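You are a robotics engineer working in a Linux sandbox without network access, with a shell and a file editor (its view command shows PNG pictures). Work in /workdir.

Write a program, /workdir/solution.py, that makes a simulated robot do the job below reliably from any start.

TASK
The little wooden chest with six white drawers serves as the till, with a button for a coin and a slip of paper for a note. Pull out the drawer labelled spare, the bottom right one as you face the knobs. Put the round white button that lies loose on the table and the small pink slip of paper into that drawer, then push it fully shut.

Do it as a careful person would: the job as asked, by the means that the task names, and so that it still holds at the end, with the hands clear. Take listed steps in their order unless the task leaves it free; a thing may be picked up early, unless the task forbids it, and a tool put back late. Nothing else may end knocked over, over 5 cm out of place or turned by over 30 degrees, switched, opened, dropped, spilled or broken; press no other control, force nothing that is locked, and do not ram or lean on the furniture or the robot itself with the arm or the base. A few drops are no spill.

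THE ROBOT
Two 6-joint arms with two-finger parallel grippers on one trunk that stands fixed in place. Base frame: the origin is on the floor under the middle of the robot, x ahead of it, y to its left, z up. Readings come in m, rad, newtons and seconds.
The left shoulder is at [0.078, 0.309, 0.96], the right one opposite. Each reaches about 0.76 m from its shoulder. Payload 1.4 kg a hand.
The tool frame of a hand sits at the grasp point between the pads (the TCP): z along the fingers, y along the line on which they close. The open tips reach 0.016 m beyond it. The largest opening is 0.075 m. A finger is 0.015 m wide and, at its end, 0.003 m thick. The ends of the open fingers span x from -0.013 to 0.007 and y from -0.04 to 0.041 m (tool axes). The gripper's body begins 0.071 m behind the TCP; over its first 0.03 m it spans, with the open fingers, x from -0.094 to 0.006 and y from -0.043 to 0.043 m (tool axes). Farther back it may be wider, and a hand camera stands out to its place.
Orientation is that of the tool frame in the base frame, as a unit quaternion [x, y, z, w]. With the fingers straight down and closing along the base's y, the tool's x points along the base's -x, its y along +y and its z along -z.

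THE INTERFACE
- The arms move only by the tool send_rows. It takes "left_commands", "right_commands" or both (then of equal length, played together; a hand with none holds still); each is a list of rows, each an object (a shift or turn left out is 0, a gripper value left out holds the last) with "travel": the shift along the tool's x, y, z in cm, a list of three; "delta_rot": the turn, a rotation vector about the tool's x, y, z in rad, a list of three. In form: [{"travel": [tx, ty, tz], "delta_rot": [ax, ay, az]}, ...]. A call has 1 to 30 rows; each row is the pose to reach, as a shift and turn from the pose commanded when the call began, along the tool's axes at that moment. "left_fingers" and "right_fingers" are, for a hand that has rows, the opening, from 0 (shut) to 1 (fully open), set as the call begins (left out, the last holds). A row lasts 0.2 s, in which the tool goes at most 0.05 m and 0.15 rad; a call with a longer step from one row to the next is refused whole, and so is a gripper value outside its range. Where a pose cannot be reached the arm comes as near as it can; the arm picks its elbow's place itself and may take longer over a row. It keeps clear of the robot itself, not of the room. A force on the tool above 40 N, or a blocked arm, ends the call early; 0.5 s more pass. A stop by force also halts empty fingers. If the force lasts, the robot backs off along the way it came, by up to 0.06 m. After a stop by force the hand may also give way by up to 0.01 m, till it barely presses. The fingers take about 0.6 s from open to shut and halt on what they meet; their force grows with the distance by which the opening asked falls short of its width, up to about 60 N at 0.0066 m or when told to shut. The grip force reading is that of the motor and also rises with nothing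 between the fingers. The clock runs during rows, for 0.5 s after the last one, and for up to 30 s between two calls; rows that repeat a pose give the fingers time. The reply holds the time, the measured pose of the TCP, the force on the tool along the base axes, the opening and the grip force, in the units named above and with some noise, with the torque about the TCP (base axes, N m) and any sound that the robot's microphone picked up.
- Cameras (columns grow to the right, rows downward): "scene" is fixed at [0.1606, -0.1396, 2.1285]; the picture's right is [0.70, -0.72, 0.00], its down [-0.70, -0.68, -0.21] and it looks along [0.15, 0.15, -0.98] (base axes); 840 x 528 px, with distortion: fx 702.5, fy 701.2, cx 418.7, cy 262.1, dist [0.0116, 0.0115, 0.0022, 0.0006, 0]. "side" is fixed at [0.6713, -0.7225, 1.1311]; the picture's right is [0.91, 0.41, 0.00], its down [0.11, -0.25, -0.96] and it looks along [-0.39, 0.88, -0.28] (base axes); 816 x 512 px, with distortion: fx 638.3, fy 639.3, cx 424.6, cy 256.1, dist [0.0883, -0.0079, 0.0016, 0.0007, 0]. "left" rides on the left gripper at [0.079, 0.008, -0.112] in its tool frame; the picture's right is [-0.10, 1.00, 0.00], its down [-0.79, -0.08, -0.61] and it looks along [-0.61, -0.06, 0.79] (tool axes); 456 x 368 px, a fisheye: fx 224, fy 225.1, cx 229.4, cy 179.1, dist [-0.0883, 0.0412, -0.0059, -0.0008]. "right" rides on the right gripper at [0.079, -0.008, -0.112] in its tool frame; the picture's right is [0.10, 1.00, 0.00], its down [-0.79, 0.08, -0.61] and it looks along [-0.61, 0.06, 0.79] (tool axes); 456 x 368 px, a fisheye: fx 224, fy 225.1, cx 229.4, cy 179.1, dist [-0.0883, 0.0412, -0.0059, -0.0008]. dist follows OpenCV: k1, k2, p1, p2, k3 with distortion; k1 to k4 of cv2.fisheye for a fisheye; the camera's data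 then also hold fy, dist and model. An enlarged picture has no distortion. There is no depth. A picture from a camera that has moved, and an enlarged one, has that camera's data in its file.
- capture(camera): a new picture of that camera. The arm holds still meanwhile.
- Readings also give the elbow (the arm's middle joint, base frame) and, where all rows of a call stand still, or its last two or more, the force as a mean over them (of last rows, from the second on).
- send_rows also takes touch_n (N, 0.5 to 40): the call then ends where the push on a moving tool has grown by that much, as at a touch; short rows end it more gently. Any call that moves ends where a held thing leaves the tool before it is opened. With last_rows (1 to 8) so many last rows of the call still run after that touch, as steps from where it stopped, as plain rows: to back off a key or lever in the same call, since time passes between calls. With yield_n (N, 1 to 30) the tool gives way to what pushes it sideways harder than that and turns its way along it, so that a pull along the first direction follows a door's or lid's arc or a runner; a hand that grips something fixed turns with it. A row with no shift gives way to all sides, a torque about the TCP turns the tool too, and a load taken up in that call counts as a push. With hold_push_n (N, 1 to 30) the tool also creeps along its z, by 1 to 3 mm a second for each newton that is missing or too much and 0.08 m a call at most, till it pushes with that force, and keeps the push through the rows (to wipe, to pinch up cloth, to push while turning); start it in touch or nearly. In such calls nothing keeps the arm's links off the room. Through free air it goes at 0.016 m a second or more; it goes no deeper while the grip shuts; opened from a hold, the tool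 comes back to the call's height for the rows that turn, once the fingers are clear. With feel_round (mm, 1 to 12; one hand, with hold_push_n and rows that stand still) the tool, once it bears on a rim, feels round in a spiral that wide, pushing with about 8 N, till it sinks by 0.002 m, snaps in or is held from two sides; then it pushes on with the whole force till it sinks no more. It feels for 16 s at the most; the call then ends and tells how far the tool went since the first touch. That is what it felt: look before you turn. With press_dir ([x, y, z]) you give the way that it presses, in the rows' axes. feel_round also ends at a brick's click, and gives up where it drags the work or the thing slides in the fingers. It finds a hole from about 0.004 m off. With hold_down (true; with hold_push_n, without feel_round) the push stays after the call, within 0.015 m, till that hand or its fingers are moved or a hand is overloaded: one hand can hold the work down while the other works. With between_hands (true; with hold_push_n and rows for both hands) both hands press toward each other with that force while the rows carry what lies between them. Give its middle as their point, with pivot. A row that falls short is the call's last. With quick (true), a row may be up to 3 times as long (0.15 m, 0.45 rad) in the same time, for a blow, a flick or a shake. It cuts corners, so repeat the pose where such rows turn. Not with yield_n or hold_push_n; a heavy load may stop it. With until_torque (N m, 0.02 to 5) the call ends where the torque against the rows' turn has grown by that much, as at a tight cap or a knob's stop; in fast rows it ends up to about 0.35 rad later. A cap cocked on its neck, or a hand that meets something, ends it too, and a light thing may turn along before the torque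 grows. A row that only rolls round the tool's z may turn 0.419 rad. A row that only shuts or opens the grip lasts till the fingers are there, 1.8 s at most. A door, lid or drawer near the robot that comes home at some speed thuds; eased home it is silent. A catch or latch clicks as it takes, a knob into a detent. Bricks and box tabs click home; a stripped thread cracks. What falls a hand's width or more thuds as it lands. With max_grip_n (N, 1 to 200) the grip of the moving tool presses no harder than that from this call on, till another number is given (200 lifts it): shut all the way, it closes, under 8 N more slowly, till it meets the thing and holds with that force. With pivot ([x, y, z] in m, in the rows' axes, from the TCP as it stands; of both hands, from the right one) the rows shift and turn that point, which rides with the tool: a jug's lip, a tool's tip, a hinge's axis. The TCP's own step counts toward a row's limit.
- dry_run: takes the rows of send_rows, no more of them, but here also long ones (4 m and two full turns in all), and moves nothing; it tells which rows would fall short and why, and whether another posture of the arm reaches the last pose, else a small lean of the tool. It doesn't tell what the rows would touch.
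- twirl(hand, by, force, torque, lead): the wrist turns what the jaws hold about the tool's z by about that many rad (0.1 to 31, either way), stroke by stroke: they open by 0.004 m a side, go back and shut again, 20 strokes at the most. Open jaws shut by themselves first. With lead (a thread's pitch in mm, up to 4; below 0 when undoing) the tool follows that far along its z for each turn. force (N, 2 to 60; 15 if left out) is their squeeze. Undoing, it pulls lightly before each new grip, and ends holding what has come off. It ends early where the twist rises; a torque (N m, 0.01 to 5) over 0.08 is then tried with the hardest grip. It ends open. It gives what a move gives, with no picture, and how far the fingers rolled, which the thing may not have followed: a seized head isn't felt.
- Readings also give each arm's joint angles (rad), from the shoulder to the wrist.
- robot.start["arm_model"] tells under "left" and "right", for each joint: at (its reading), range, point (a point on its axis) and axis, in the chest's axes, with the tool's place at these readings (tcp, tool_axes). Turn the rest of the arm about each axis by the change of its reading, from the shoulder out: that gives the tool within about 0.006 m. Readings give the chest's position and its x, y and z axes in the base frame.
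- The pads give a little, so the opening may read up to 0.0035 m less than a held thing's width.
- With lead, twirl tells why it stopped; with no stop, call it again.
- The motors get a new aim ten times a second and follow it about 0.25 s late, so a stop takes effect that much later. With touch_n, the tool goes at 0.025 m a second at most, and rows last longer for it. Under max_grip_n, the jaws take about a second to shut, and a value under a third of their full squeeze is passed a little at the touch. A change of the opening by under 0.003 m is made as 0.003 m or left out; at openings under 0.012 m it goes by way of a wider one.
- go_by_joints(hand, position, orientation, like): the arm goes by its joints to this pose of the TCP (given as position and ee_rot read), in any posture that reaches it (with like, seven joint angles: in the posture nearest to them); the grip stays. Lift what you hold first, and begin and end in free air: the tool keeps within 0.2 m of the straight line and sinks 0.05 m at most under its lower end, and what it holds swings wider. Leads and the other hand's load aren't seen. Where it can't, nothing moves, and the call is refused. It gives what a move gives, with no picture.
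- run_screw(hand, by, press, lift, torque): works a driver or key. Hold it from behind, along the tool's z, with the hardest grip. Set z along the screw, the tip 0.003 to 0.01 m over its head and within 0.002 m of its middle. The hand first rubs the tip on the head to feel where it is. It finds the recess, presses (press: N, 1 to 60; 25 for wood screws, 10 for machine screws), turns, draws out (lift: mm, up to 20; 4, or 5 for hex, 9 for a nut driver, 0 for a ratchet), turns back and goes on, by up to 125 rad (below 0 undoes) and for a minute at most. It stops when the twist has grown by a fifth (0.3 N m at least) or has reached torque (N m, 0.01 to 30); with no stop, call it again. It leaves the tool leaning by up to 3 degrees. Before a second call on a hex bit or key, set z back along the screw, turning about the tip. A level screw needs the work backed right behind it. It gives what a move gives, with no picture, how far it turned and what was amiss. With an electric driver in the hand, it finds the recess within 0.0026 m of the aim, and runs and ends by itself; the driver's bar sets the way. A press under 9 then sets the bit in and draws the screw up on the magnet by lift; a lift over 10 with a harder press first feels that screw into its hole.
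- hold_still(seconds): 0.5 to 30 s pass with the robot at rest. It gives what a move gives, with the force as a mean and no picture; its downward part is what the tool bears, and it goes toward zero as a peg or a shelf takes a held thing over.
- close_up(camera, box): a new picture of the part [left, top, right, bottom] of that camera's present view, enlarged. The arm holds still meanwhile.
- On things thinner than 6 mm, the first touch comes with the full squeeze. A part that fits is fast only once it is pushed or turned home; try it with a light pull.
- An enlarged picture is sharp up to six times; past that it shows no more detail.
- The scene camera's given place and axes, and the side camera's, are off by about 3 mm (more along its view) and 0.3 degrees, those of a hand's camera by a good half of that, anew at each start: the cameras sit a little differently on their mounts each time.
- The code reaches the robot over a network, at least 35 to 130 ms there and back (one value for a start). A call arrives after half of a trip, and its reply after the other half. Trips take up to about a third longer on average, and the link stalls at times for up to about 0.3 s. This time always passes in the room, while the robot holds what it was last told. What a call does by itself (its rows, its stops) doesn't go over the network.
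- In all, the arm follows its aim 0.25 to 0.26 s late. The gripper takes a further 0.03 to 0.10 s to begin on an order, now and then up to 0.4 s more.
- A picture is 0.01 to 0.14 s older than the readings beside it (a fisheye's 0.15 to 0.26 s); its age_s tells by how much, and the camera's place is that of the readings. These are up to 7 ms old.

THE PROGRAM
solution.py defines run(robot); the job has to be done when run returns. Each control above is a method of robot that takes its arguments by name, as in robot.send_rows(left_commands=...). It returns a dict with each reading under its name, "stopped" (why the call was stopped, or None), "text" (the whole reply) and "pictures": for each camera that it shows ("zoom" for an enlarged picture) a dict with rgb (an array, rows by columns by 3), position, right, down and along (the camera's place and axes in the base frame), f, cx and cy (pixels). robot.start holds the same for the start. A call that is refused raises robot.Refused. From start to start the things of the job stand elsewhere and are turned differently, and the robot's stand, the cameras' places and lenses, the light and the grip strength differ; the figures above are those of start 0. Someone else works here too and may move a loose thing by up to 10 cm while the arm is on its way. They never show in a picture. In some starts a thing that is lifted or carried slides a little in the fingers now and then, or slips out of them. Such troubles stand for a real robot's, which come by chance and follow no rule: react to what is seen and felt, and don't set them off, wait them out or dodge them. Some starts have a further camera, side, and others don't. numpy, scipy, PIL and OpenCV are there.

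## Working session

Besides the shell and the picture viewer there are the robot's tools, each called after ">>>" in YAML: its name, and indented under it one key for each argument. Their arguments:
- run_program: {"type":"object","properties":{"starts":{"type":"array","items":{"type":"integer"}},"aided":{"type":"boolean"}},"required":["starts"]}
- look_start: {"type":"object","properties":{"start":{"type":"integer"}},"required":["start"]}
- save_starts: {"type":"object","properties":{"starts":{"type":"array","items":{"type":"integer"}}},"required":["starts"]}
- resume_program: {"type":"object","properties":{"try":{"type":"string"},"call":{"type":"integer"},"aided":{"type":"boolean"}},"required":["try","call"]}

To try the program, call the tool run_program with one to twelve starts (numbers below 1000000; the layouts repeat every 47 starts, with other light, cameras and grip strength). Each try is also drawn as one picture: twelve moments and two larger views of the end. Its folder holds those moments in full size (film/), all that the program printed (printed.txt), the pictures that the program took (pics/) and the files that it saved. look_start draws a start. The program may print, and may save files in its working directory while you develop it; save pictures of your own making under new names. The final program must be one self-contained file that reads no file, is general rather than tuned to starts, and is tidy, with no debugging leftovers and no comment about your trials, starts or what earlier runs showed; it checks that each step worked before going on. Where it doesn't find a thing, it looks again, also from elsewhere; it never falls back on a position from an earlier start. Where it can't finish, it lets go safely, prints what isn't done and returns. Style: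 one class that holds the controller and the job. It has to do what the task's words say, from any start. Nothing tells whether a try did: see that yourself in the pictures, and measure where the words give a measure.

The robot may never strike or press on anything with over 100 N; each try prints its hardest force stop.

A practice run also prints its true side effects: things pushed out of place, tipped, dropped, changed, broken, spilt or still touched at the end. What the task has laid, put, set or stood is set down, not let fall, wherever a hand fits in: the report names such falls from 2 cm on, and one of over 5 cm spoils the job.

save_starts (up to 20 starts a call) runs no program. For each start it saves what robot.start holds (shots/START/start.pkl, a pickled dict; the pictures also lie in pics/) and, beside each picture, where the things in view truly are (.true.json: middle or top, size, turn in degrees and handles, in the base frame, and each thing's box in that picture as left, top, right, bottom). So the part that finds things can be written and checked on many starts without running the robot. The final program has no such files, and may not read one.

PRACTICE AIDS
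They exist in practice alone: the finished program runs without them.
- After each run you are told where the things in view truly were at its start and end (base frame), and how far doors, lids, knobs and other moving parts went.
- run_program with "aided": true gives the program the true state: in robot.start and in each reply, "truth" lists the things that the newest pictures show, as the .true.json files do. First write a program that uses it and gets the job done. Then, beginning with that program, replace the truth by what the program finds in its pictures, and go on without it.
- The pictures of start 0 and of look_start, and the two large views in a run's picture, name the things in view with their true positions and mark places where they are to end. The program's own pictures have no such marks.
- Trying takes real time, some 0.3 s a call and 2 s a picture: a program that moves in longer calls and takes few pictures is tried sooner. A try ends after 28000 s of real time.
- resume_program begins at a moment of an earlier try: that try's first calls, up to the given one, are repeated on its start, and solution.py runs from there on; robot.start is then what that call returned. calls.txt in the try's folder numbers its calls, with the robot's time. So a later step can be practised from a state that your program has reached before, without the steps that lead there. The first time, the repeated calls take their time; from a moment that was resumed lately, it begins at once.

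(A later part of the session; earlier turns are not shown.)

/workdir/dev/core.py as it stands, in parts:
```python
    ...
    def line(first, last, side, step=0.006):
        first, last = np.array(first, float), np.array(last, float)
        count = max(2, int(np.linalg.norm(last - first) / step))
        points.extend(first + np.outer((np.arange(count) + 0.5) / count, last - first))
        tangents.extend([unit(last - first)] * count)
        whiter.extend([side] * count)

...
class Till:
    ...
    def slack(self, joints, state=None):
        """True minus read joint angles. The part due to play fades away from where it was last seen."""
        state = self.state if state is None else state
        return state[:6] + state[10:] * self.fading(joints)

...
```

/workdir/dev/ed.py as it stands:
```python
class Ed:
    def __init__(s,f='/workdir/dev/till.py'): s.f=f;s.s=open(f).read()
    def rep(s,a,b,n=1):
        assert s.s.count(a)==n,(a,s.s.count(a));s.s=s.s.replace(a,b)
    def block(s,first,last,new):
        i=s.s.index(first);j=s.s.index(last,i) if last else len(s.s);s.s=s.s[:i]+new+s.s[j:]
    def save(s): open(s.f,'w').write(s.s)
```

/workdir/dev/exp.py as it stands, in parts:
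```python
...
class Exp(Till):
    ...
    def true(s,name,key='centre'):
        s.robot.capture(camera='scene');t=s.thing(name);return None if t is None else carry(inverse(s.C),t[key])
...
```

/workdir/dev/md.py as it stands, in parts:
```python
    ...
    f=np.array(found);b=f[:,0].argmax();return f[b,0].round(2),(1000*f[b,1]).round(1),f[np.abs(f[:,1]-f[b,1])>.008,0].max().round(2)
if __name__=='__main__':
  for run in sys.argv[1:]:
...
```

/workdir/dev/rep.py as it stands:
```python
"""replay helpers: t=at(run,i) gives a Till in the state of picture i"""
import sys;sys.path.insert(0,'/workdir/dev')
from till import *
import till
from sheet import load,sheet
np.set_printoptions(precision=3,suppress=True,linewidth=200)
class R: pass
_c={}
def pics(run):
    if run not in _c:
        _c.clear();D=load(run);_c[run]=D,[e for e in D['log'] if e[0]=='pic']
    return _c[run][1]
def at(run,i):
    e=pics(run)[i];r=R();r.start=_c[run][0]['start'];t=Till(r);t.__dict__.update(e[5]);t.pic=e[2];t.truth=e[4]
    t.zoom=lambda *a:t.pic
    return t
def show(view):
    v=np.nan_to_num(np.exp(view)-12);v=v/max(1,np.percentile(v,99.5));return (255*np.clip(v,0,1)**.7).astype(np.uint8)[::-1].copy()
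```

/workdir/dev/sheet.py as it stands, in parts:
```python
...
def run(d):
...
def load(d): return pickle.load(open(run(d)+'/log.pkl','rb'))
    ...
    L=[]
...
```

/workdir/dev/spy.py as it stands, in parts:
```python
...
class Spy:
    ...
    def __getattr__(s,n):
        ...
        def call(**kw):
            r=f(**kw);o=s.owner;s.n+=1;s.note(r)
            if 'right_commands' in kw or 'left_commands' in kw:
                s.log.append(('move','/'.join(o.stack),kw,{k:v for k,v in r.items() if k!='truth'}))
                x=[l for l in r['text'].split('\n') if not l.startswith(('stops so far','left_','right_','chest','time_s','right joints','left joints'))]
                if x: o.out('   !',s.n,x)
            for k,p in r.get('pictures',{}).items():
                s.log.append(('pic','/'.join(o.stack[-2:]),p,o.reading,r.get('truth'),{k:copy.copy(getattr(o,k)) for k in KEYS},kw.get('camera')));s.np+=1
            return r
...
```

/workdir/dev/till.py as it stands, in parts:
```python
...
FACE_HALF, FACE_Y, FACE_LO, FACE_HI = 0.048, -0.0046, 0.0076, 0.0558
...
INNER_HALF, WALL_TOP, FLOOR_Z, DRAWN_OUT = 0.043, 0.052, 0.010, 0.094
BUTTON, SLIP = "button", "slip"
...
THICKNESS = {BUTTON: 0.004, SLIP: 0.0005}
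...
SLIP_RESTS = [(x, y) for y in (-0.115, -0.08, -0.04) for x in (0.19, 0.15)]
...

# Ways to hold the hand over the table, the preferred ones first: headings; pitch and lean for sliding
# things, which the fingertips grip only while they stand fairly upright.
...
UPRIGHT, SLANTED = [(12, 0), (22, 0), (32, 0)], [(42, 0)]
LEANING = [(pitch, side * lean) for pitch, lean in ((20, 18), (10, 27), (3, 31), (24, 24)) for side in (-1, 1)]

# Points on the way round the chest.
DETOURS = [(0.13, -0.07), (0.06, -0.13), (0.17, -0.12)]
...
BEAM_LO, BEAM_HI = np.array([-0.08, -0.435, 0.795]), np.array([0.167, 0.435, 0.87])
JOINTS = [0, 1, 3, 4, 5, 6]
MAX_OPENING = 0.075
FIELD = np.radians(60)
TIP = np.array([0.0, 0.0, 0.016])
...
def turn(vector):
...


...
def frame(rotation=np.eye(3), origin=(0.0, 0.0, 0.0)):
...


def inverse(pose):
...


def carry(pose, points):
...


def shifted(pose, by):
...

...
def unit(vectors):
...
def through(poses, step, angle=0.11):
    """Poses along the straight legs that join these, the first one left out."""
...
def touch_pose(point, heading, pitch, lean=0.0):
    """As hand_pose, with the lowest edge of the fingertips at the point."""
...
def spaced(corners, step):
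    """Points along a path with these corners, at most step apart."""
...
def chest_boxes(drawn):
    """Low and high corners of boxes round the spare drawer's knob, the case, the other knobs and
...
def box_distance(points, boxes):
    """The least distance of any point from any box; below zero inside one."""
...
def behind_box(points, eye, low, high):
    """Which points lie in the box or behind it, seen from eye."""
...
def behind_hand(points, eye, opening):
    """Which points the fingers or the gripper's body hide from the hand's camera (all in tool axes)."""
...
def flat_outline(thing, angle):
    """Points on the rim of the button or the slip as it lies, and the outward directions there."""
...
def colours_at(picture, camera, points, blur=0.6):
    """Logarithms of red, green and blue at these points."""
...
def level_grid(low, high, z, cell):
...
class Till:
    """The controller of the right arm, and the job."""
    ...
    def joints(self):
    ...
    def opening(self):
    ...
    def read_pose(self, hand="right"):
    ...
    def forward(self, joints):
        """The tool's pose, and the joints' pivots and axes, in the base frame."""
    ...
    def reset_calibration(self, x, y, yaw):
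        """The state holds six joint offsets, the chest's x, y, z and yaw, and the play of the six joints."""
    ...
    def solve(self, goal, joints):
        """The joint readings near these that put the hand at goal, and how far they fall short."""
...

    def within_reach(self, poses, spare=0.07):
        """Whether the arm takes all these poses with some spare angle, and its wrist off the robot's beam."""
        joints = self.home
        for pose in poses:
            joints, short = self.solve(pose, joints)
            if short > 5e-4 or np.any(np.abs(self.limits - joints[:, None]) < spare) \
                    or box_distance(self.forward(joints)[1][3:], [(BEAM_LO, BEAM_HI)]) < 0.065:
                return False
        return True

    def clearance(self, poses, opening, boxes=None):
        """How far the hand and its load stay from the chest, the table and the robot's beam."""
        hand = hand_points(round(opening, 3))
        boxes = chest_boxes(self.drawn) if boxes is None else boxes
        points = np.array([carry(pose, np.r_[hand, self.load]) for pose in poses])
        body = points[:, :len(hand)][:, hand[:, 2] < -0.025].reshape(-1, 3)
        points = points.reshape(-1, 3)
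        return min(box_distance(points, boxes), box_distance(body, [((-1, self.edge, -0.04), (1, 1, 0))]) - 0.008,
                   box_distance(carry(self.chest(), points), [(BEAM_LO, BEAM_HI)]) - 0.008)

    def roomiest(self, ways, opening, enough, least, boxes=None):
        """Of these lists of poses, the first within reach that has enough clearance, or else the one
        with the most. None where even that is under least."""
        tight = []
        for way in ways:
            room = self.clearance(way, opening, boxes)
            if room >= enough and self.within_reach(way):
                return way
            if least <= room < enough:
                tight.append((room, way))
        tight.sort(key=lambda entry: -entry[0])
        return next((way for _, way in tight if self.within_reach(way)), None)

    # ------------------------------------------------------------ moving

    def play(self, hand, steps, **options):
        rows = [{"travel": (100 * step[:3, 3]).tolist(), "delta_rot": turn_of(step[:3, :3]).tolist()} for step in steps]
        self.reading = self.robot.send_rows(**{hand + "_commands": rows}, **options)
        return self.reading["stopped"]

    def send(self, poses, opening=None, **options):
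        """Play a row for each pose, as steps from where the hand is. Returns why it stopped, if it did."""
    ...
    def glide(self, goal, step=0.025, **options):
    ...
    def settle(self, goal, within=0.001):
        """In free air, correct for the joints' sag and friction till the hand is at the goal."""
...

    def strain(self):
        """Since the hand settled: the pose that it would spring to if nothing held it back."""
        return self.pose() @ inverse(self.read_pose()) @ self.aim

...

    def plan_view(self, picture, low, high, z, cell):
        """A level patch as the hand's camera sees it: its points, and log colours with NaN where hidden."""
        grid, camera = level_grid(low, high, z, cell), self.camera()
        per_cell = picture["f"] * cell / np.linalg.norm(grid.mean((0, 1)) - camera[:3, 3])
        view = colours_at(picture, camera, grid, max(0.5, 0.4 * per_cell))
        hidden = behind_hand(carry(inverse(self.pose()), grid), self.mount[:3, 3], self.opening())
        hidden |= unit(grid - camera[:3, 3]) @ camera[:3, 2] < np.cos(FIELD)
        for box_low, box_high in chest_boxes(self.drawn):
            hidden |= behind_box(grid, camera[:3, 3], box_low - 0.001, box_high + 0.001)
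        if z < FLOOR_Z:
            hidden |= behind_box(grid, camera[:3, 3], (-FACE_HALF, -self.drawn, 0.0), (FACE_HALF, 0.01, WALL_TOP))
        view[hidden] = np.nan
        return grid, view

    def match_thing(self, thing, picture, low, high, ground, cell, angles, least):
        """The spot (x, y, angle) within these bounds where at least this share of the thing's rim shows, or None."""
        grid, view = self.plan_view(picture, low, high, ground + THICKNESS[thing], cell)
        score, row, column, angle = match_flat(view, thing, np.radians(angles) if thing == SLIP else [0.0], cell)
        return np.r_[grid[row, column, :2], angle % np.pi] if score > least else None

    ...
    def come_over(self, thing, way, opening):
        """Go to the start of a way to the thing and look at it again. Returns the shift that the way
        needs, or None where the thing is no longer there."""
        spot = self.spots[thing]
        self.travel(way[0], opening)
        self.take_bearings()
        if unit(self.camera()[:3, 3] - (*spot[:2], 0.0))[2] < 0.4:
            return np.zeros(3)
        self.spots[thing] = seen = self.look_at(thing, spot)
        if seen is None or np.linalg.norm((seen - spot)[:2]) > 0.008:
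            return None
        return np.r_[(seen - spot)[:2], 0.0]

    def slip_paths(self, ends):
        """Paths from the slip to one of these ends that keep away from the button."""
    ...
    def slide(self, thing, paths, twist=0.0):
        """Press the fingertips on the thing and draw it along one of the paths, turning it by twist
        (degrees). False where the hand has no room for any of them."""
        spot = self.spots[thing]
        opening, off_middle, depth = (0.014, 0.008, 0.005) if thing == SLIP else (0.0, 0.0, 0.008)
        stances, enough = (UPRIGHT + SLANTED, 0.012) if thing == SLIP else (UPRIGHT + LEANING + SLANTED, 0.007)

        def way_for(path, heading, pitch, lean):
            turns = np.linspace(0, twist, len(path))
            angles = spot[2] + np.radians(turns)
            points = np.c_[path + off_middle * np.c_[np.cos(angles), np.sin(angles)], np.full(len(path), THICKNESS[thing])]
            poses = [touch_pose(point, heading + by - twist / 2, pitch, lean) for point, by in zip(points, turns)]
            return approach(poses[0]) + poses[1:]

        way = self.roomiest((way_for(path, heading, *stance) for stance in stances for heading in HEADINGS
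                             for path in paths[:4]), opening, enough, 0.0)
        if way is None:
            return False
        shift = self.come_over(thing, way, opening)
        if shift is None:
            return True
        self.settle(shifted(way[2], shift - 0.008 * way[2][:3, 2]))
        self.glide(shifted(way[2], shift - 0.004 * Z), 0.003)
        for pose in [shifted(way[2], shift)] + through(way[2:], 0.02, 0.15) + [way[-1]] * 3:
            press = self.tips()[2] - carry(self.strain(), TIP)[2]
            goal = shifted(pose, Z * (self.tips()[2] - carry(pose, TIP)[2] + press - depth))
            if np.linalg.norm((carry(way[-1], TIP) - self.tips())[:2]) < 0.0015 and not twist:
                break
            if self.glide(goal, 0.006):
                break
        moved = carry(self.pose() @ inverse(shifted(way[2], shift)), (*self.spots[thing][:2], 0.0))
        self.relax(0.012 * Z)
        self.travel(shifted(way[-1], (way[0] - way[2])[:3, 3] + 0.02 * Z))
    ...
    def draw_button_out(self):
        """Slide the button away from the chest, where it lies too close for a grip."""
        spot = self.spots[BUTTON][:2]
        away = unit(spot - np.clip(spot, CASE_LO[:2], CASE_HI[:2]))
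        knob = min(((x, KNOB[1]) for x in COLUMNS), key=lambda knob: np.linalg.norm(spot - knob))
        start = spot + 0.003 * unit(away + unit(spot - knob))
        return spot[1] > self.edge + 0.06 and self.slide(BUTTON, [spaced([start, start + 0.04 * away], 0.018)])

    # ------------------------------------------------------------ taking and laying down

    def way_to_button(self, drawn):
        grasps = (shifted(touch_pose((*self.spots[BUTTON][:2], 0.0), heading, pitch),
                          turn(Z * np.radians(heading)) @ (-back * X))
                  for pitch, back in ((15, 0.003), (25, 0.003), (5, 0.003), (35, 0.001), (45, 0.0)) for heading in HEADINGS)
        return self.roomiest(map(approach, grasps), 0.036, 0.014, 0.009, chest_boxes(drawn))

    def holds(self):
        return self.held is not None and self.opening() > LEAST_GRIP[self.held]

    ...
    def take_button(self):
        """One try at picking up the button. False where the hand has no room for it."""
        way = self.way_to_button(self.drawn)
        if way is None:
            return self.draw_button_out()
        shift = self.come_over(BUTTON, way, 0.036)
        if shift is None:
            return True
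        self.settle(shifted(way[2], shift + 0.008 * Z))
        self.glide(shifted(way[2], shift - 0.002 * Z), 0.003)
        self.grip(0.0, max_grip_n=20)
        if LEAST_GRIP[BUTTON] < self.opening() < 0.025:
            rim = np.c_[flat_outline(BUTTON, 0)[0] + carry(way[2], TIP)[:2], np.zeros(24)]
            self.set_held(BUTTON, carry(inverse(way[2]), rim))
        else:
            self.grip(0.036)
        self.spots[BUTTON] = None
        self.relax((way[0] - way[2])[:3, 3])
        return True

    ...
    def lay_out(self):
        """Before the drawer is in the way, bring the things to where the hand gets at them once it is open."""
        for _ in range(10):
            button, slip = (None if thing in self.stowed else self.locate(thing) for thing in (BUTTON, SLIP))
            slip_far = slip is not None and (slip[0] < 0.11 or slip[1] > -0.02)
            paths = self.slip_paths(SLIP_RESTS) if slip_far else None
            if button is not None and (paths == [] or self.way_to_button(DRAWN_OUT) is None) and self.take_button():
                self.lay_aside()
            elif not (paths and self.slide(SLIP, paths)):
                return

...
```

View /tmp/a.png

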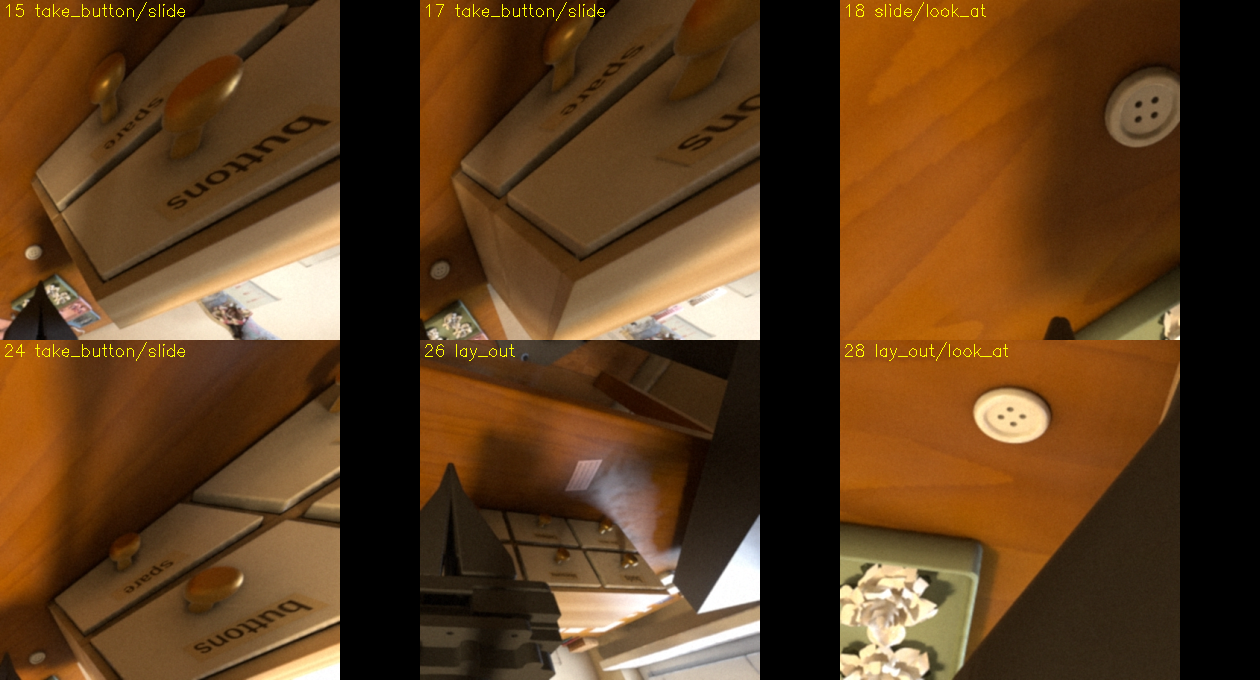

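```bash
cd /workdir/dev; cat > /tmp/r.py <<'E'
import sys;sys.path.insert(0,'/workdir/dev')
from rep import *
np.set_printoptions(precision=0,suppress=True,linewidth=200)
for run,t0,t1 in (('19_73',32,45),('19_73',61,76),('19_68',40,48),('19_68',84,93),('19_73',274,284)):
    D=load(run);print(run)
    for e in D['log']:
        if e[0]=='move' and t0<=e[3]['time_s']<=t1: print('  ',e[3]['time_s'],np.degrees(e[3]['right_joint angles']),1000*np.array(e[3]['right_position']),1000*np.array(e[3]['right_elbow']))
t=at('19_73',16);print(np.degrees(t.state[:6]),1000*t.state[6:9]);print(t.pivots*1000)
E
python3 /tmp/r.py
```

```text
19_73
   33.8 [23. 66.  0. 50. 45. 81. 24.] [545. -43. 780.] [ 299. -196. 1069.]
   34.6 [23. 65.  0. 51. 43. 81. 24.] [547. -41. 781.] [ 298. -196. 1070.]
   35.4 [23. 65.  0. 51. 44. 81. 24.] [545. -42. 780.] [ 298. -196. 1070.]
   36.1 [23. 65.  0. 51. 44. 81. 24.] [544. -42. 780.] [ 298. -196. 1070.]
   37.6 [23. 66.  0. 50. 44. 81. 24.] [548. -40. 776.] [ 300. -196. 1066.]
   38.3 [24. 66.  0. 50. 44. 81. 24.] [547. -39. 776.] [ 300. -195. 1066.]
   39.5 [23. 70.  0. 42. 48. 81. 23.] [559. -42. 777.] [ 307. -195. 1050.]
   40.7 [21. 72.  0. 39. 50. 80. 22.] [565. -60. 773.] [ 313. -203. 1041.]
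   41.8 [20. 76.  0. 31. 54. 80. 21.] [576. -64. 772.] [ 320. -206. 1023.]
   43.0 [20. 76.  0. 32. 54. 80. 21.] [574. -66. 776.] [ 319. -206. 1026.]
   44.5 [19. 65.  0. 40. 57. 80. 20.] [561. -76. 831.] [ 305. -214. 1071.]
19_73
   61.7 [24. 67.  0. 48. 45. 82. 24.] [552. -38. 783.] [ 300. -194. 1064.]
   62.4 [24. 67.  0. 47. 47. 82. 24.] [549. -38. 784.] [ 301. -194. 1064.]
   63.6 [23. 70.  0. 40. 50. 81. 24.] [560. -42. 789.] [ 307. -196. 1051.]
   64.8 [21. 75.  0. 31. 57. 80. 22.] [562. -58. 781.] [ 317. -201. 1027.]
   66.2 [20. 76.  0. 28. 54. 80. 21.] [588. -61. 786.] [ 320. -206. 1022.]
   67.3 [20. 80.  0. 23. 62. 80. 20.] [566. -69. 774.] [ 323. -205. 1006.]
   68.7 [20. 76.  0. 29. 52. 80. 21.] [591. -59. 781.] [ 320. -205. 1022.]
   69.9 [20. 81.  0. 21. 63. 80. 21.] [568. -69. 772.] [ 324. -205. 1001.]
   71.0 [20. 81.  0. 18. 65. 80. 21.] [570. -67. 784.] [ 324. -204. 1000.]
   72.0 [19. 67.  0. 36. 58. 80. 20.] [567. -74. 837.] [ 307. -213. 1065.]
19_68
   40.9 [25. 67.  0. 49. 28. 76. 28.] [588.  18. 800.] [ 297. -187. 1064.]
   41.9 [25. 67.  0. 49. 30. 76. 28.] [582.  15. 798.] [ 297. -187. 1064.]
   43.2 [25. 69.  0. 45. 32. 76. 28.] [593.  12. 801.] [ 302. -189. 1055.]
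   44.4 [23. 70.  0. 41. 34. 75. 26.] [604.  -2. 804.] [ 308. -195. 1048.]
   45.6 [22. 73.  0. 35. 38. 74. 25.] [612. -12. 805.] [ 313. -199. 1036.]
   47.0 [22. 73.  0. 33. 41. 74. 25.] [610. -10. 817.] [ 313. -198. 1038.]
   48.0 [21. 63.  0. 46. 38. 74. 25.] [596. -29. 840.] [ 299. -209. 1079.]
19_68
   84.5 [ 29.  70.   0.  42.  32.  79. -15.] [595.  16. 790.] [ 296. -171. 1048.]
   85.4 [ 29.  70.   0.  42.  32.  79. -15.] [596.  16. 790.] [ 296. -171. 1049.]
   86.6 [ 28.  71.   0.  41.  33.  78. -15.] [598.  10. 789.] [ 298. -174. 1047.]
   88.1 [ 26.  74.   0.  34.  38.  77. -17.] [609.  -4. 790.] [ 306. -179. 1031.]
   89.5 [ 25.  77.   0.  29.  40.  77. -18.] [620. -15. 790.] [ 311. -184. 1021.]
   91.3 [ 25.  78.   0.  25.  41.  77. -18.] [628.  -9. 804.] [ 312. -183. 1017.]
   92.5 [ 24.  64.   0.  43.  40.  77. -18.] [602. -29. 840.] [ 295. -194. 1076.]
19_73
   275.1 [ 25.  70.   0.  40.  52.  83. -18.] [556. -56. 777.] [ 303. -185. 1048.]
   275.8 [ 26.  71.   0.  39.  52.  83. -18.] [558. -52. 778.] [ 303. -184. 1047.]
   276.7 [ 26.  70.   0.  41.  50.  83. -18.] [556. -53. 773.] [ 302. -184. 1049.]
   277.4 [ 26.  71.   0.  39.  52.  83. -18.] [557. -52. 777.] [ 303. -183. 1047.]
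   278.6 [ 26.  70.   0.  40.  50.  83. -18.] [560. -51. 777.] [ 302. -184. 1048.]
   281.9 [ 26.  70.   0.  41.  50.  83. -18.] [559. -51. 776.] [ 302. -183. 1049.]
   283.3 [ 26.  70.   0.  41.  50.  83. -18.] [560. -51. 775.] [ 302. -183. 1049.]
[ 0. -0. -1. -5. -1. -0.] [449.   4. 760.]
[[  60. -300.  919.]
 [  78. -290.  960.]
 [ 130. -260. 1217.]
 [ 348. -137. 1246.]
 [ 382. -118. 1172.]
 [ 347. -137. 1137.]]
```

```bash
cd /workdir/dev; for f in ../runs/01[5-79]_*/trace.txt; do python3 - $f <<'E'
import sys,re
L=open(sys.argv[1]).read().split('\n');o=[];ctx=''
for i,l in enumerate(L):
    w=l.split()
    if w[:1]==['>']: ctx=w[1]
    if ctx=='take_button' and w[:2]==['grip','0']:
        g=lambda l:np if 0 else [float(x) for x in re.search(r'tip \[(.*?)\]',l).group(1).split()]
        T=re.search(r'TRUE b\[(.*?)\]',[x for x in L[:i] if 'TRUE' in x][-1]).group(1).split()
        s=g(L[i-1]);p=g(l);o.append('(%.0f,%.0f) %s z%.0f>%.1f d(%.0f,%.0f) %s'%(float(T[0]),float(T[1]),''.join(w[-3:-1]),s[2],p[2],p[0]-float(T[0]),p[1]-float(T[1]),w[-1][:-1]))
print(sys.argv[1].split('/')[2][1:],*o,sep=' | ')
E
done; grep -n -B3 -A12 'the held' ../runs/019_start73/trace.txt | cut -c1-230 | grep -v -e flat -e match_ch
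```

```text
15_start22 | (120,-90) h110p15 z10>1.9 d(-0,1) w20.7 | (158,-22) h109p16 z8>3.7 d(-1,4) w20.6
15_start40
15_start46 | (125,76) h100p25 z10>4.4 d(-0,5) w20.6
15_start58
16_start8
17_start105 | (-19,-60) h90p36 z11>5.6 d(1,6) w20.6 | (158,-25) h109p15 z4>5.5 d(2,2) w20.6
17_start84 | (124,64) h99p25 z9>4.5 d(2,3) w20.6
17_start87 | (30,-67) h-6p5 z6>1.2 d(1,2) w20.7 | (160,-22) h109p15 z10>2.8 d(0,2) w20.5
19_start61
19_start68 | (135,70) h110p36 z10>3.0 d(1,8) w20.7
19_start72 | (-13,-123) h110p15 z9>4.5 d(-5,2) w20.8 | (161,-28) h109p15 z6>3.3 d(1,2) w20.8
19_start73 | (119,61) h89p26 z9>7.7 d(0,4) w0.8 | (121,65) h89p26 z12>9.5 d(1,2) w0.0 | (121,65) h90p26 z5>8.2 d(1,-0) w0.0 | (121,65) h90p26 z13>3.7 d(-0,3) w0.4 | (120,77) h90p35 z8>6.7 d(-0,5) w20.4 | (102,16) h150p45 z9>8.0 d(-3,5) w20.8
19_start79 | (69,-146) h110p15 z8>2.1 d(-2,-1) w20.9
19_start83 | (8,-133) h110p46 z12>5.4 d(-2,9) w0.0 | (9,-143) h110p35 z13>4.0 d(-2,3) w20.7
283-  relax [  0.  -22.9  32.8] -> None [340/95 t370 tip [115.   58.   28.4] h90 p35 w20.4]  
284- take_button -> True [340/95 t370 tip [115.   58.   28.4] h90 p35 w20.4]  cpu1
285- > lay_down L13 (20,25,30,35) 0.055
286:   ! 343 ['stopped in row 4 (right hand): the held thing left the tool; the commanded pose is now the measured one']
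287:  travel A -> stopped in row 4 (right hand): the held thing left the tool; the commanded pose is now the measured one [343/95 t376 tip [ 60.6 -56.5  82.9] h90 p35 w0.0]  
288- lay_down L13 (20,25,30,35) -> None [343/95 t376 tip [ 60.6 -56.5  82.9] h90 p35 w0.0]  cpu1
289- > in_drawer button
290-   grip 0.075 -> None [345/95 t379 tip [  2.2 -10.6 152.4] h90 p20 w75.2]  
291-  travel A 0.075 -> None [345/95 t379 tip [  2.2 -10.6 152.4] h90 p20 w75.2]  
294-  travel A 0.075 -> None [349/97 t382 tip [ 18.1 -29.2 141.7] h121 p20 w75.2]  
297- in_drawer button -> False [352/99 t383 tip [ 17.5 -28.1 141.6] h121 p20 w75.2]  TRUE b[101.8  15.9   2. ] s[ 184.6 -109.3    1. ] d94 cpu1
298- travel A 0.075 -> None [353/99 t385 tip [ 78.5 -81.9 153.1] h101 p15 w75.2]  
```

```bash
cd /workdir/dev; cat > lash.py <<'E'
# commanded joints minus read joints, by direction of the last motion
import sys;sys.path.insert(0,'/workdir/dev')
from rep import *
np.set_printoptions(precision=2,suppress=True,linewidth=200)
def chain(run):
    D=load(run);r=R();r.start=D['start'];t=Till(r);t.reset_calibration(0,0,0);t.state[8]=0
    C=t.read_pose();out=[];q0=t.joints()
    for e in D['log']:
        if e[0]!='move' or 'right_commands' not in e[2]: continue
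        t.reading=e[3];row=e[2]['right_commands'][-1]
        if e[3]['stopped']: break
        C=C@frame(turn(row['delta_rot']),np.array(row['travel'])/100);q=t.joints()
        qc=t.solve(t.forward(q)[0]@inverse(t.read_pose())@C,q)[0]
        out.append((e[3]['time_s'],e[1],q,qc-q,q-q0,e[3],t.forward(q)));q0=q
    return out
if __name__=='__main__':
  import matplotlib;matplotlib.use('Agg');import matplotlib.pyplot as P
  runs=sys.argv[1:];f,A=P.subplots(len(runs),6,figsize=(15,2.3*len(runs)))
  for a,run in zip(A,runs):
    o=[x for x in chain(run) if 'slide' not in x[1].split('/')[-1:]];E=np.degrees([x[3] for x in o]);M=np.degrees([x[4] for x in o])
    for j in range(6): a[j].scatter(np.arcsinh(M[:,j]/.2),E[:,j],c=[x[0] for x in o],s=8);a[j].set_title(f'{run} j{j}',fontsize=8)
  P.tight_layout();P.savefig('/tmp/a.png',dpi=85)
E
python3 lash.py 19_79 19_83 19_72 17_84
```

```text
Traceback (most recent call last):
  File "/workdir/dev/lash.py", line 17, in <module>
    import matplotlib;matplotlib.use('Agg');import matplotlib.pyplot as P
    ^^^^^^^^^^^^^^^^^
ModuleNotFoundError: No module named 'matplotlib'
```

```bash
cd /workdir/dev; python3 - <<'E'
s=open('lash.py').read()
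s=s[:s.index("if __name__")]+'''if __name__=='__main__':
  rows=[]
  for run in sys.argv[1:]:
    o=[x for x in chain(run) if 'slide' not in x[1].split('/')[-1:]];E=np.degrees([x[3] for x in o]);M=np.degrees([x[4] for x in o]);row=[]
    for j in range(6):
        a=np.full((200,230,3),255,np.uint8)
        for v in range(-4,5): cv2.line(a,(0,100-22*v),(230,100-22*v),(0,0,0) if v==0 else (220,220,220))
        cv2.line(a,(115,0),(115,200),(0,0,0));cv2.line(a,(229,0),(229,200),(0,150,0))
        for k,(m,e) in enumerate(zip(M[:,j],E[:,j])): cv2.circle(a,(int(115+17*np.arcsinh(m/.2)),int(100-22*e)),2,(255-255*k//len(o),0,255*k//len(o)),-1)
        cv2.putText(a,f'{run} j{j}',(2,12),0,.4,(0,0,0));row.append(a)
    rows.append(np.hstack(row))
  cv2.imwrite('/tmp/a.png',np.vstack(rows))
'''
open('lash.py','w').write(s)
E
python3 lash.py 19_79 19_83 19_72 17_84
```

```text
(no output)
```

View /tmp/a.png

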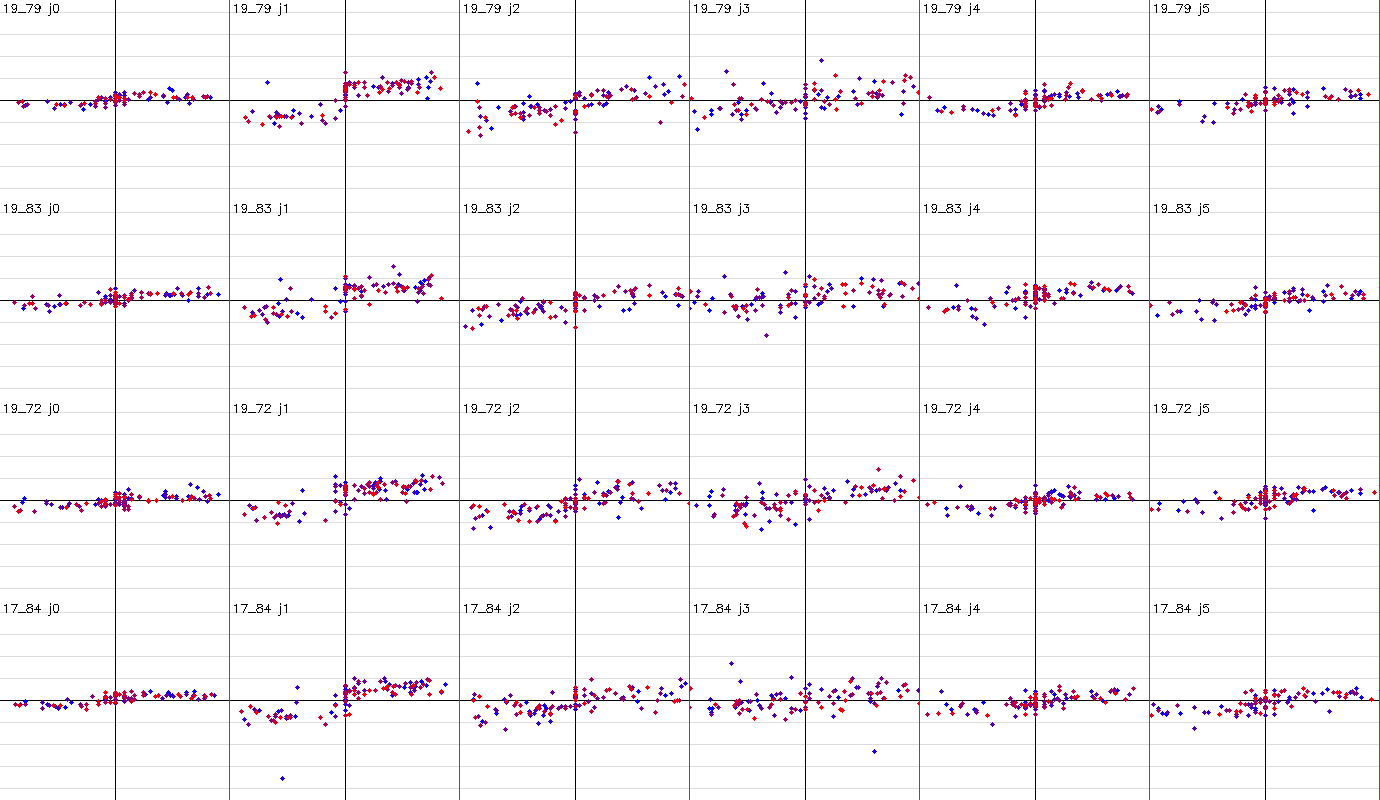

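```bash
cd /workdir/dev; python3 - <<'E'
from ed import Ed
e=Ed()
e.block("    def within_reach(self","    def clearance(",'''    def slack(self, poses, spare=0.07):
        """How much room the arm has in the worst of these poses before it is too stretched to move finely.
        Minus infinity unless it takes them all with some spare angle, and its wrist off the robot's beam."""
        joints, bend = self.home, np.pi
        for pose in poses:
            joints, short = self.solve(pose, joints)
            if short > 5e-4 or np.any(np.abs(self.limits - joints[:, None]) < spare) \\
                    or box_distance(self.forward(joints)[1][3:], [(BEAM_LO, BEAM_HI)]) < 0.065:
                return -np.inf
            bend = min(bend, joints[2])
        return 0.035 * (bend - STRETCHED)

    def within_reach(self, poses, spare=0.07):
        return self.slack(poses, spare) > -np.inf

''')
e.block("    def roomiest(self","    # ------------------------------------------------------------ moving",'''    def roomiest(self, ways, opening, enough, least, boxes=None):
        """Of these lists of poses, the first with enough room for the hand and the arm, or else the one
        with the most. None where even that is under least."""
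        tight = []
        for way in ways:
            room = self.clearance(way, opening, boxes)
            if room >= enough and self.slack(way) >= enough:
                return way
            tight.append((room, way))
        best = None
        for room, way in sorted(tight, key=lambda entry: -entry[0]):
            if room > least and (room := min(room, self.slack(way))) > least:
                best, least = way, room
        return best

''')
e.rep("MAX_OPENING = 0.075\n","STRETCHED = np.radians(30)\nMAX_OPENING = 0.075\n")
e.rep('''    def strain(self):
        """Since the hand settled: the pose''','''    def touch_down(self, goal, press):
        """Come along the fingers to the goal, and sink till the hand is held up by about press. The hand
        keeps going one way, since the joints stick for a stretch wherever they turn round."""
        for back in (0.018, 0.008):
            self.glide(shifted(goal, -back * unit(goal[:3, 2] - Z)), 0.005)
        self.aim = self.read_pose()
        for _ in range(3):
            lower = shifted(goal, Z * (min(0.0, self.pose()[2, 3] - goal[2, 3]) - press))
            if self.glide(lower, 0.003) or self.pose()[2, 3] - lower[2, 3] > press / 2:
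                break

    def strain(self):
        """Since the hand was last free: the pose''')
e.block("    def plan_view(self","    def match_thing(",'''    def hidden(self, points):
        """Which points on the table or the drawer's floor the hand's camera cannot see."""
        camera = self.camera()
        hidden = behind_hand(carry(inverse(self.pose()), points), self.mount[:3, 3], self.opening())
        hidden |= unit(points - camera[:3, 3]) @ camera[:3, 2] < np.cos(FIELD)
        for low, high in chest_boxes(self.drawn):
            hidden |= behind_box(points, camera[:3, 3], low - 0.001, high + 0.001)
        if points[..., 2].max() < FLOOR_Z:
            hidden |= behind_box(points, camera[:3, 3], (-FACE_HALF, -self.drawn, 0.0), (FACE_HALF, 0.01, WALL_TOP))
        return hidden

    def shows(self, thing, spot):
        """Whether the thing would show well at this spot."""
        rim = flat_outline(thing, spot[2])[0]
        rim = np.c_[spot[:2] + rim + 0.003 * unit(rim), np.full(len(rim), THICKNESS[thing])]
        return self.hidden(rim).mean() < 0.2 and unit(self.camera()[:3, 3] - rim.mean(0))[2] > 0.4

    def plan_view(self, picture, low, high, z, cell):
        """A level patch as the hand's camera sees it: its points, and log colours with NaN where hidden."""
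        grid, camera = level_grid(low, high, z, cell), self.camera()
        per_cell = picture["f"] * cell / np.linalg.norm(grid.mean((0, 1)) - camera[:3, 3])
        view = colours_at(picture, camera, grid, max(0.5, 0.4 * per_cell))
        view[self.hidden(grid)] = np.nan
        return grid, view

''')
e.rep("""        if unit(self.camera()[:3, 3] - (*spot[:2], 0.0))[2] < 0.4:
""","""        if not self.shows(thing, spot):
""")
e.rep("""        self.settle(shifted(way[2], shift - 0.008 * way[2][:3, 2]))
        self.glide(shifted(way[2], shift - 0.004 * Z), 0.003)
        for pose in [shifted(way[2], shift)] + through(way[2:], 0.02, 0.15) + [way[-1]] * 3:
""","""        self.touch_down(shifted(way[2], shift), depth)
        for pose in through(way[2:], 0.02, 0.15) + [way[-1]] * 3:
""")
e.rep("(0.014, 0.008, 0.005) if thing == SLIP else (0.0, 0.0, 0.008)","(0.014, 0.008, 0.004) if thing == SLIP else (0.0, 0.0, 0.006)")
e.rep("""        stances, enough = (UPRIGHT + SLANTED, 0.012) if thing == SLIP else (UPRIGHT + LEANING + SLANTED, 0.007)
""","""        stances = UPRIGHT + SLANTED if thing == SLIP else UPRIGHT + LEANING + SLANTED
""")
e.rep("for path in paths[:4]), opening, enough, 0.0)","for path in paths[:4]), opening, 0.012, 0.0)")
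e.rep("((20, 18), (10, 27), (3, 31), (24, 24))","((33, 10), (20, 18), (10, 27), (3, 31), (24, 24))")
e.rep("""        return spot[1] > self.edge + 0.06 and self.slide(BUTTON, [spaced([start, start + 0.04 * away], 0.018)])
""","""        end = start + 0.04 * away + (0.0, -0.035) * np.abs(away[0])
        return end[1] > self.edge + 0.02 and self.slide(BUTTON, [spaced([start, end], 0.018)])
""".replace("(0.0, -0.035) * np.abs(away[0])","(0.0, -0.035 * abs(away[0]))"))
e.block("    def way_to_button(","    def holds(",'''    def way_to_button(self, drawn):
        """The way to a grip on the button's rim, with the lowest edge of the fingertips a little short of its middle."""
        grasps = (shifted(touch_pose((*self.spots[BUTTON][:2], 0.0), heading, pitch),
                          turn(Z * np.radians(heading)) @ X * np.interp(pitch, (15, 45), (-0.0055, -0.002)))
                  for heading, pitch in GRASPS)
        return self.roomiest(map(approach, grasps), 0.036, 0.014, 0.008, chest_boxes(drawn))

''')
e.rep("""        self.settle(shifted(way[2], shift + 0.008 * Z))
        self.glide(shifted(way[2], shift - 0.002 * Z), 0.003)
""","""        self.touch_down(shifted(way[2], shift), 0.003)
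""")
e.block("# Ways to hold the hand","# Points on the way round",'''# Ways to hold the hand over the table, the preferred ones first: heading and pitch for taking the button;
# pitch and lean for sliding things, which the fingertips grip only while they stand fairly upright.
HEADINGS = sorted(range(-20, 181, 10), key=lambda heading: abs(heading - 108))
GRASPS = sorted(itertools.product(HEADINGS, (5, 15, 25, 35, 45)),
                key=lambda grasp: abs(grasp[0] - 108) + 2.5 * abs(grasp[1] - 18))
UPRIGHT, SLANTED = [(12, 0), (22, 0), (32, 0)], [(42, 0), (42, 10)]
LEANING = [(pitch, side * lean) for pitch, lean in ((33, 10), (20, 18), (10, 27), (3, 31), (24, 24)) for side in (-1, 1)]

''')
e.rep("""            if button is not None and (paths == [] or self.way_to_button(DRAWN_OUT) is None) and self.take_button():
""","""            awkward = button is not None and (paths == [] or abs(button[0]) < FACE_HALF + 0.06 and button[1] < 0.02
                                              or self.way_to_button(DRAWN_OUT) is None)
            if awkward and self.take_button():
""")
e.save()
E
cat > plan.py <<'E'
# offline: planning for every layout with its own chest place
import sys,time,json,pickle;sys.path.insert(0,'/workdir/dev')
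from till import *
B=np.load('/workdir/dev/buttons.npy')[:47]
def hp(P): z=P[:3,2];return 'h%.0fp%.0f'%(np.degrees(np.arctan2(z[1],z[0])),np.degrees(np.arccos(-z[2])))
class Stop(Exception): pass
class R: pass
import glob
def till_for(i):
    r=R();r.start=pickle.load(open(f'/workdir/shots/{i}/start.pkl','rb'));t=Till(r)
    for f in glob.glob(f'/workdir/shots/{i}/pics/*.true.json')+glob.glob(f'/workdir/shots/{i}/*.true.json'):
        J=json.load(open(f));J=J if isinstance(J,list) else [v for v in J.values() if isinstance(v,list)][0]
        for x in J:
            if x['name']=='spare drawer': kn=x['handles'][0]
    t.reset_calibration(kn[0]+.0138,kn[1]+.0138,-np.pi/4);t.edge=-.16;return t
if __name__=='__main__':
  o=[]
  for i,b in enumerate(B):
    t=till_for(i);t.spots[BUTTON]=np.r_[b,0];t.spots[SLIP]=np.array([-.134,-.08,1.83])
    el=lambda w:np.degrees(t.slack(w)/.035+STRETCHED)
    aw=t.slip_paths(SLIP_RESTS)==[] or abs(b[0])<.108 and b[1]<.02;w=None if aw else t.way_to_button(DRAWN_OUT)
    if w is None:
        w=t.way_to_button(0.)
        if w is None:
            def co(th,way,op): o.append('%d:DRAG %s c%.0f e%.0f'%(i,hp(way[2]),1000*t.clearance(way,0.),el(way)));raise Stop
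            t.come_over=co
            try: t.draw_button_out();o.append('%d:NONE'%i)
            except Stop: pass
        else: o.append('%d:a %s c%.0f e%.0f'%(i,hp(w[2]),1000*t.clearance(w,.036),el(w)))
    elif hp(w[2])!='h110p15': o.append('%d:%s c%.0f e%.0f'%(i,hp(w[2]),1000*t.clearance(w,.036,chest_boxes(DRAWN_OUT)),el(w)))
  print(*o,sep=' | ')
E
time python3 plan.py
```

```text
0:h90p25 c34 e56 | 1:a h110p45 c21 e115 | 3:a h110p15 c36 e125 | 4:a h110p15 c36 e123 | 5:a h110p15 c28 e117 | 6:h100p15 c21 e64 | 11:DRAG h96p31 c10 e110 | 14:a h110p45 c18 e106 | 20:a h110p25 c29 e110 | 21:DRAG h111p43 c20 e52 | 22:a h110p15 c28 e97 | 23:a h110p45 c23 e121 | 24:a h110p35 c23 e131 | 25:a h110p15 c17 e120 | 26:DRAG h125p34 c19 e56 | 27:h110p25 c34 e60 | 28:a h110p15 c17 e104 | 29:h100p25 c34 e56 | 31:a h110p35 c16 e121 | 32:a h110p15 c36 e105 | 33:h140p45 c11 e54 | 34:a h110p35 c17 e94 | 36:a h110p15 c30 e122 | 37:DRAG h125p34 c14 e57 | 40:DRAG h99p29 c18 e109 | 43:a h110p15 c36 e91 | 44:h80p15 c19 e88 | 45:h100p25 c32 e56 | 46:h100p25 c16 e56
real	0m6.196s
user	0m6.075s
sys	0m0.129s
```

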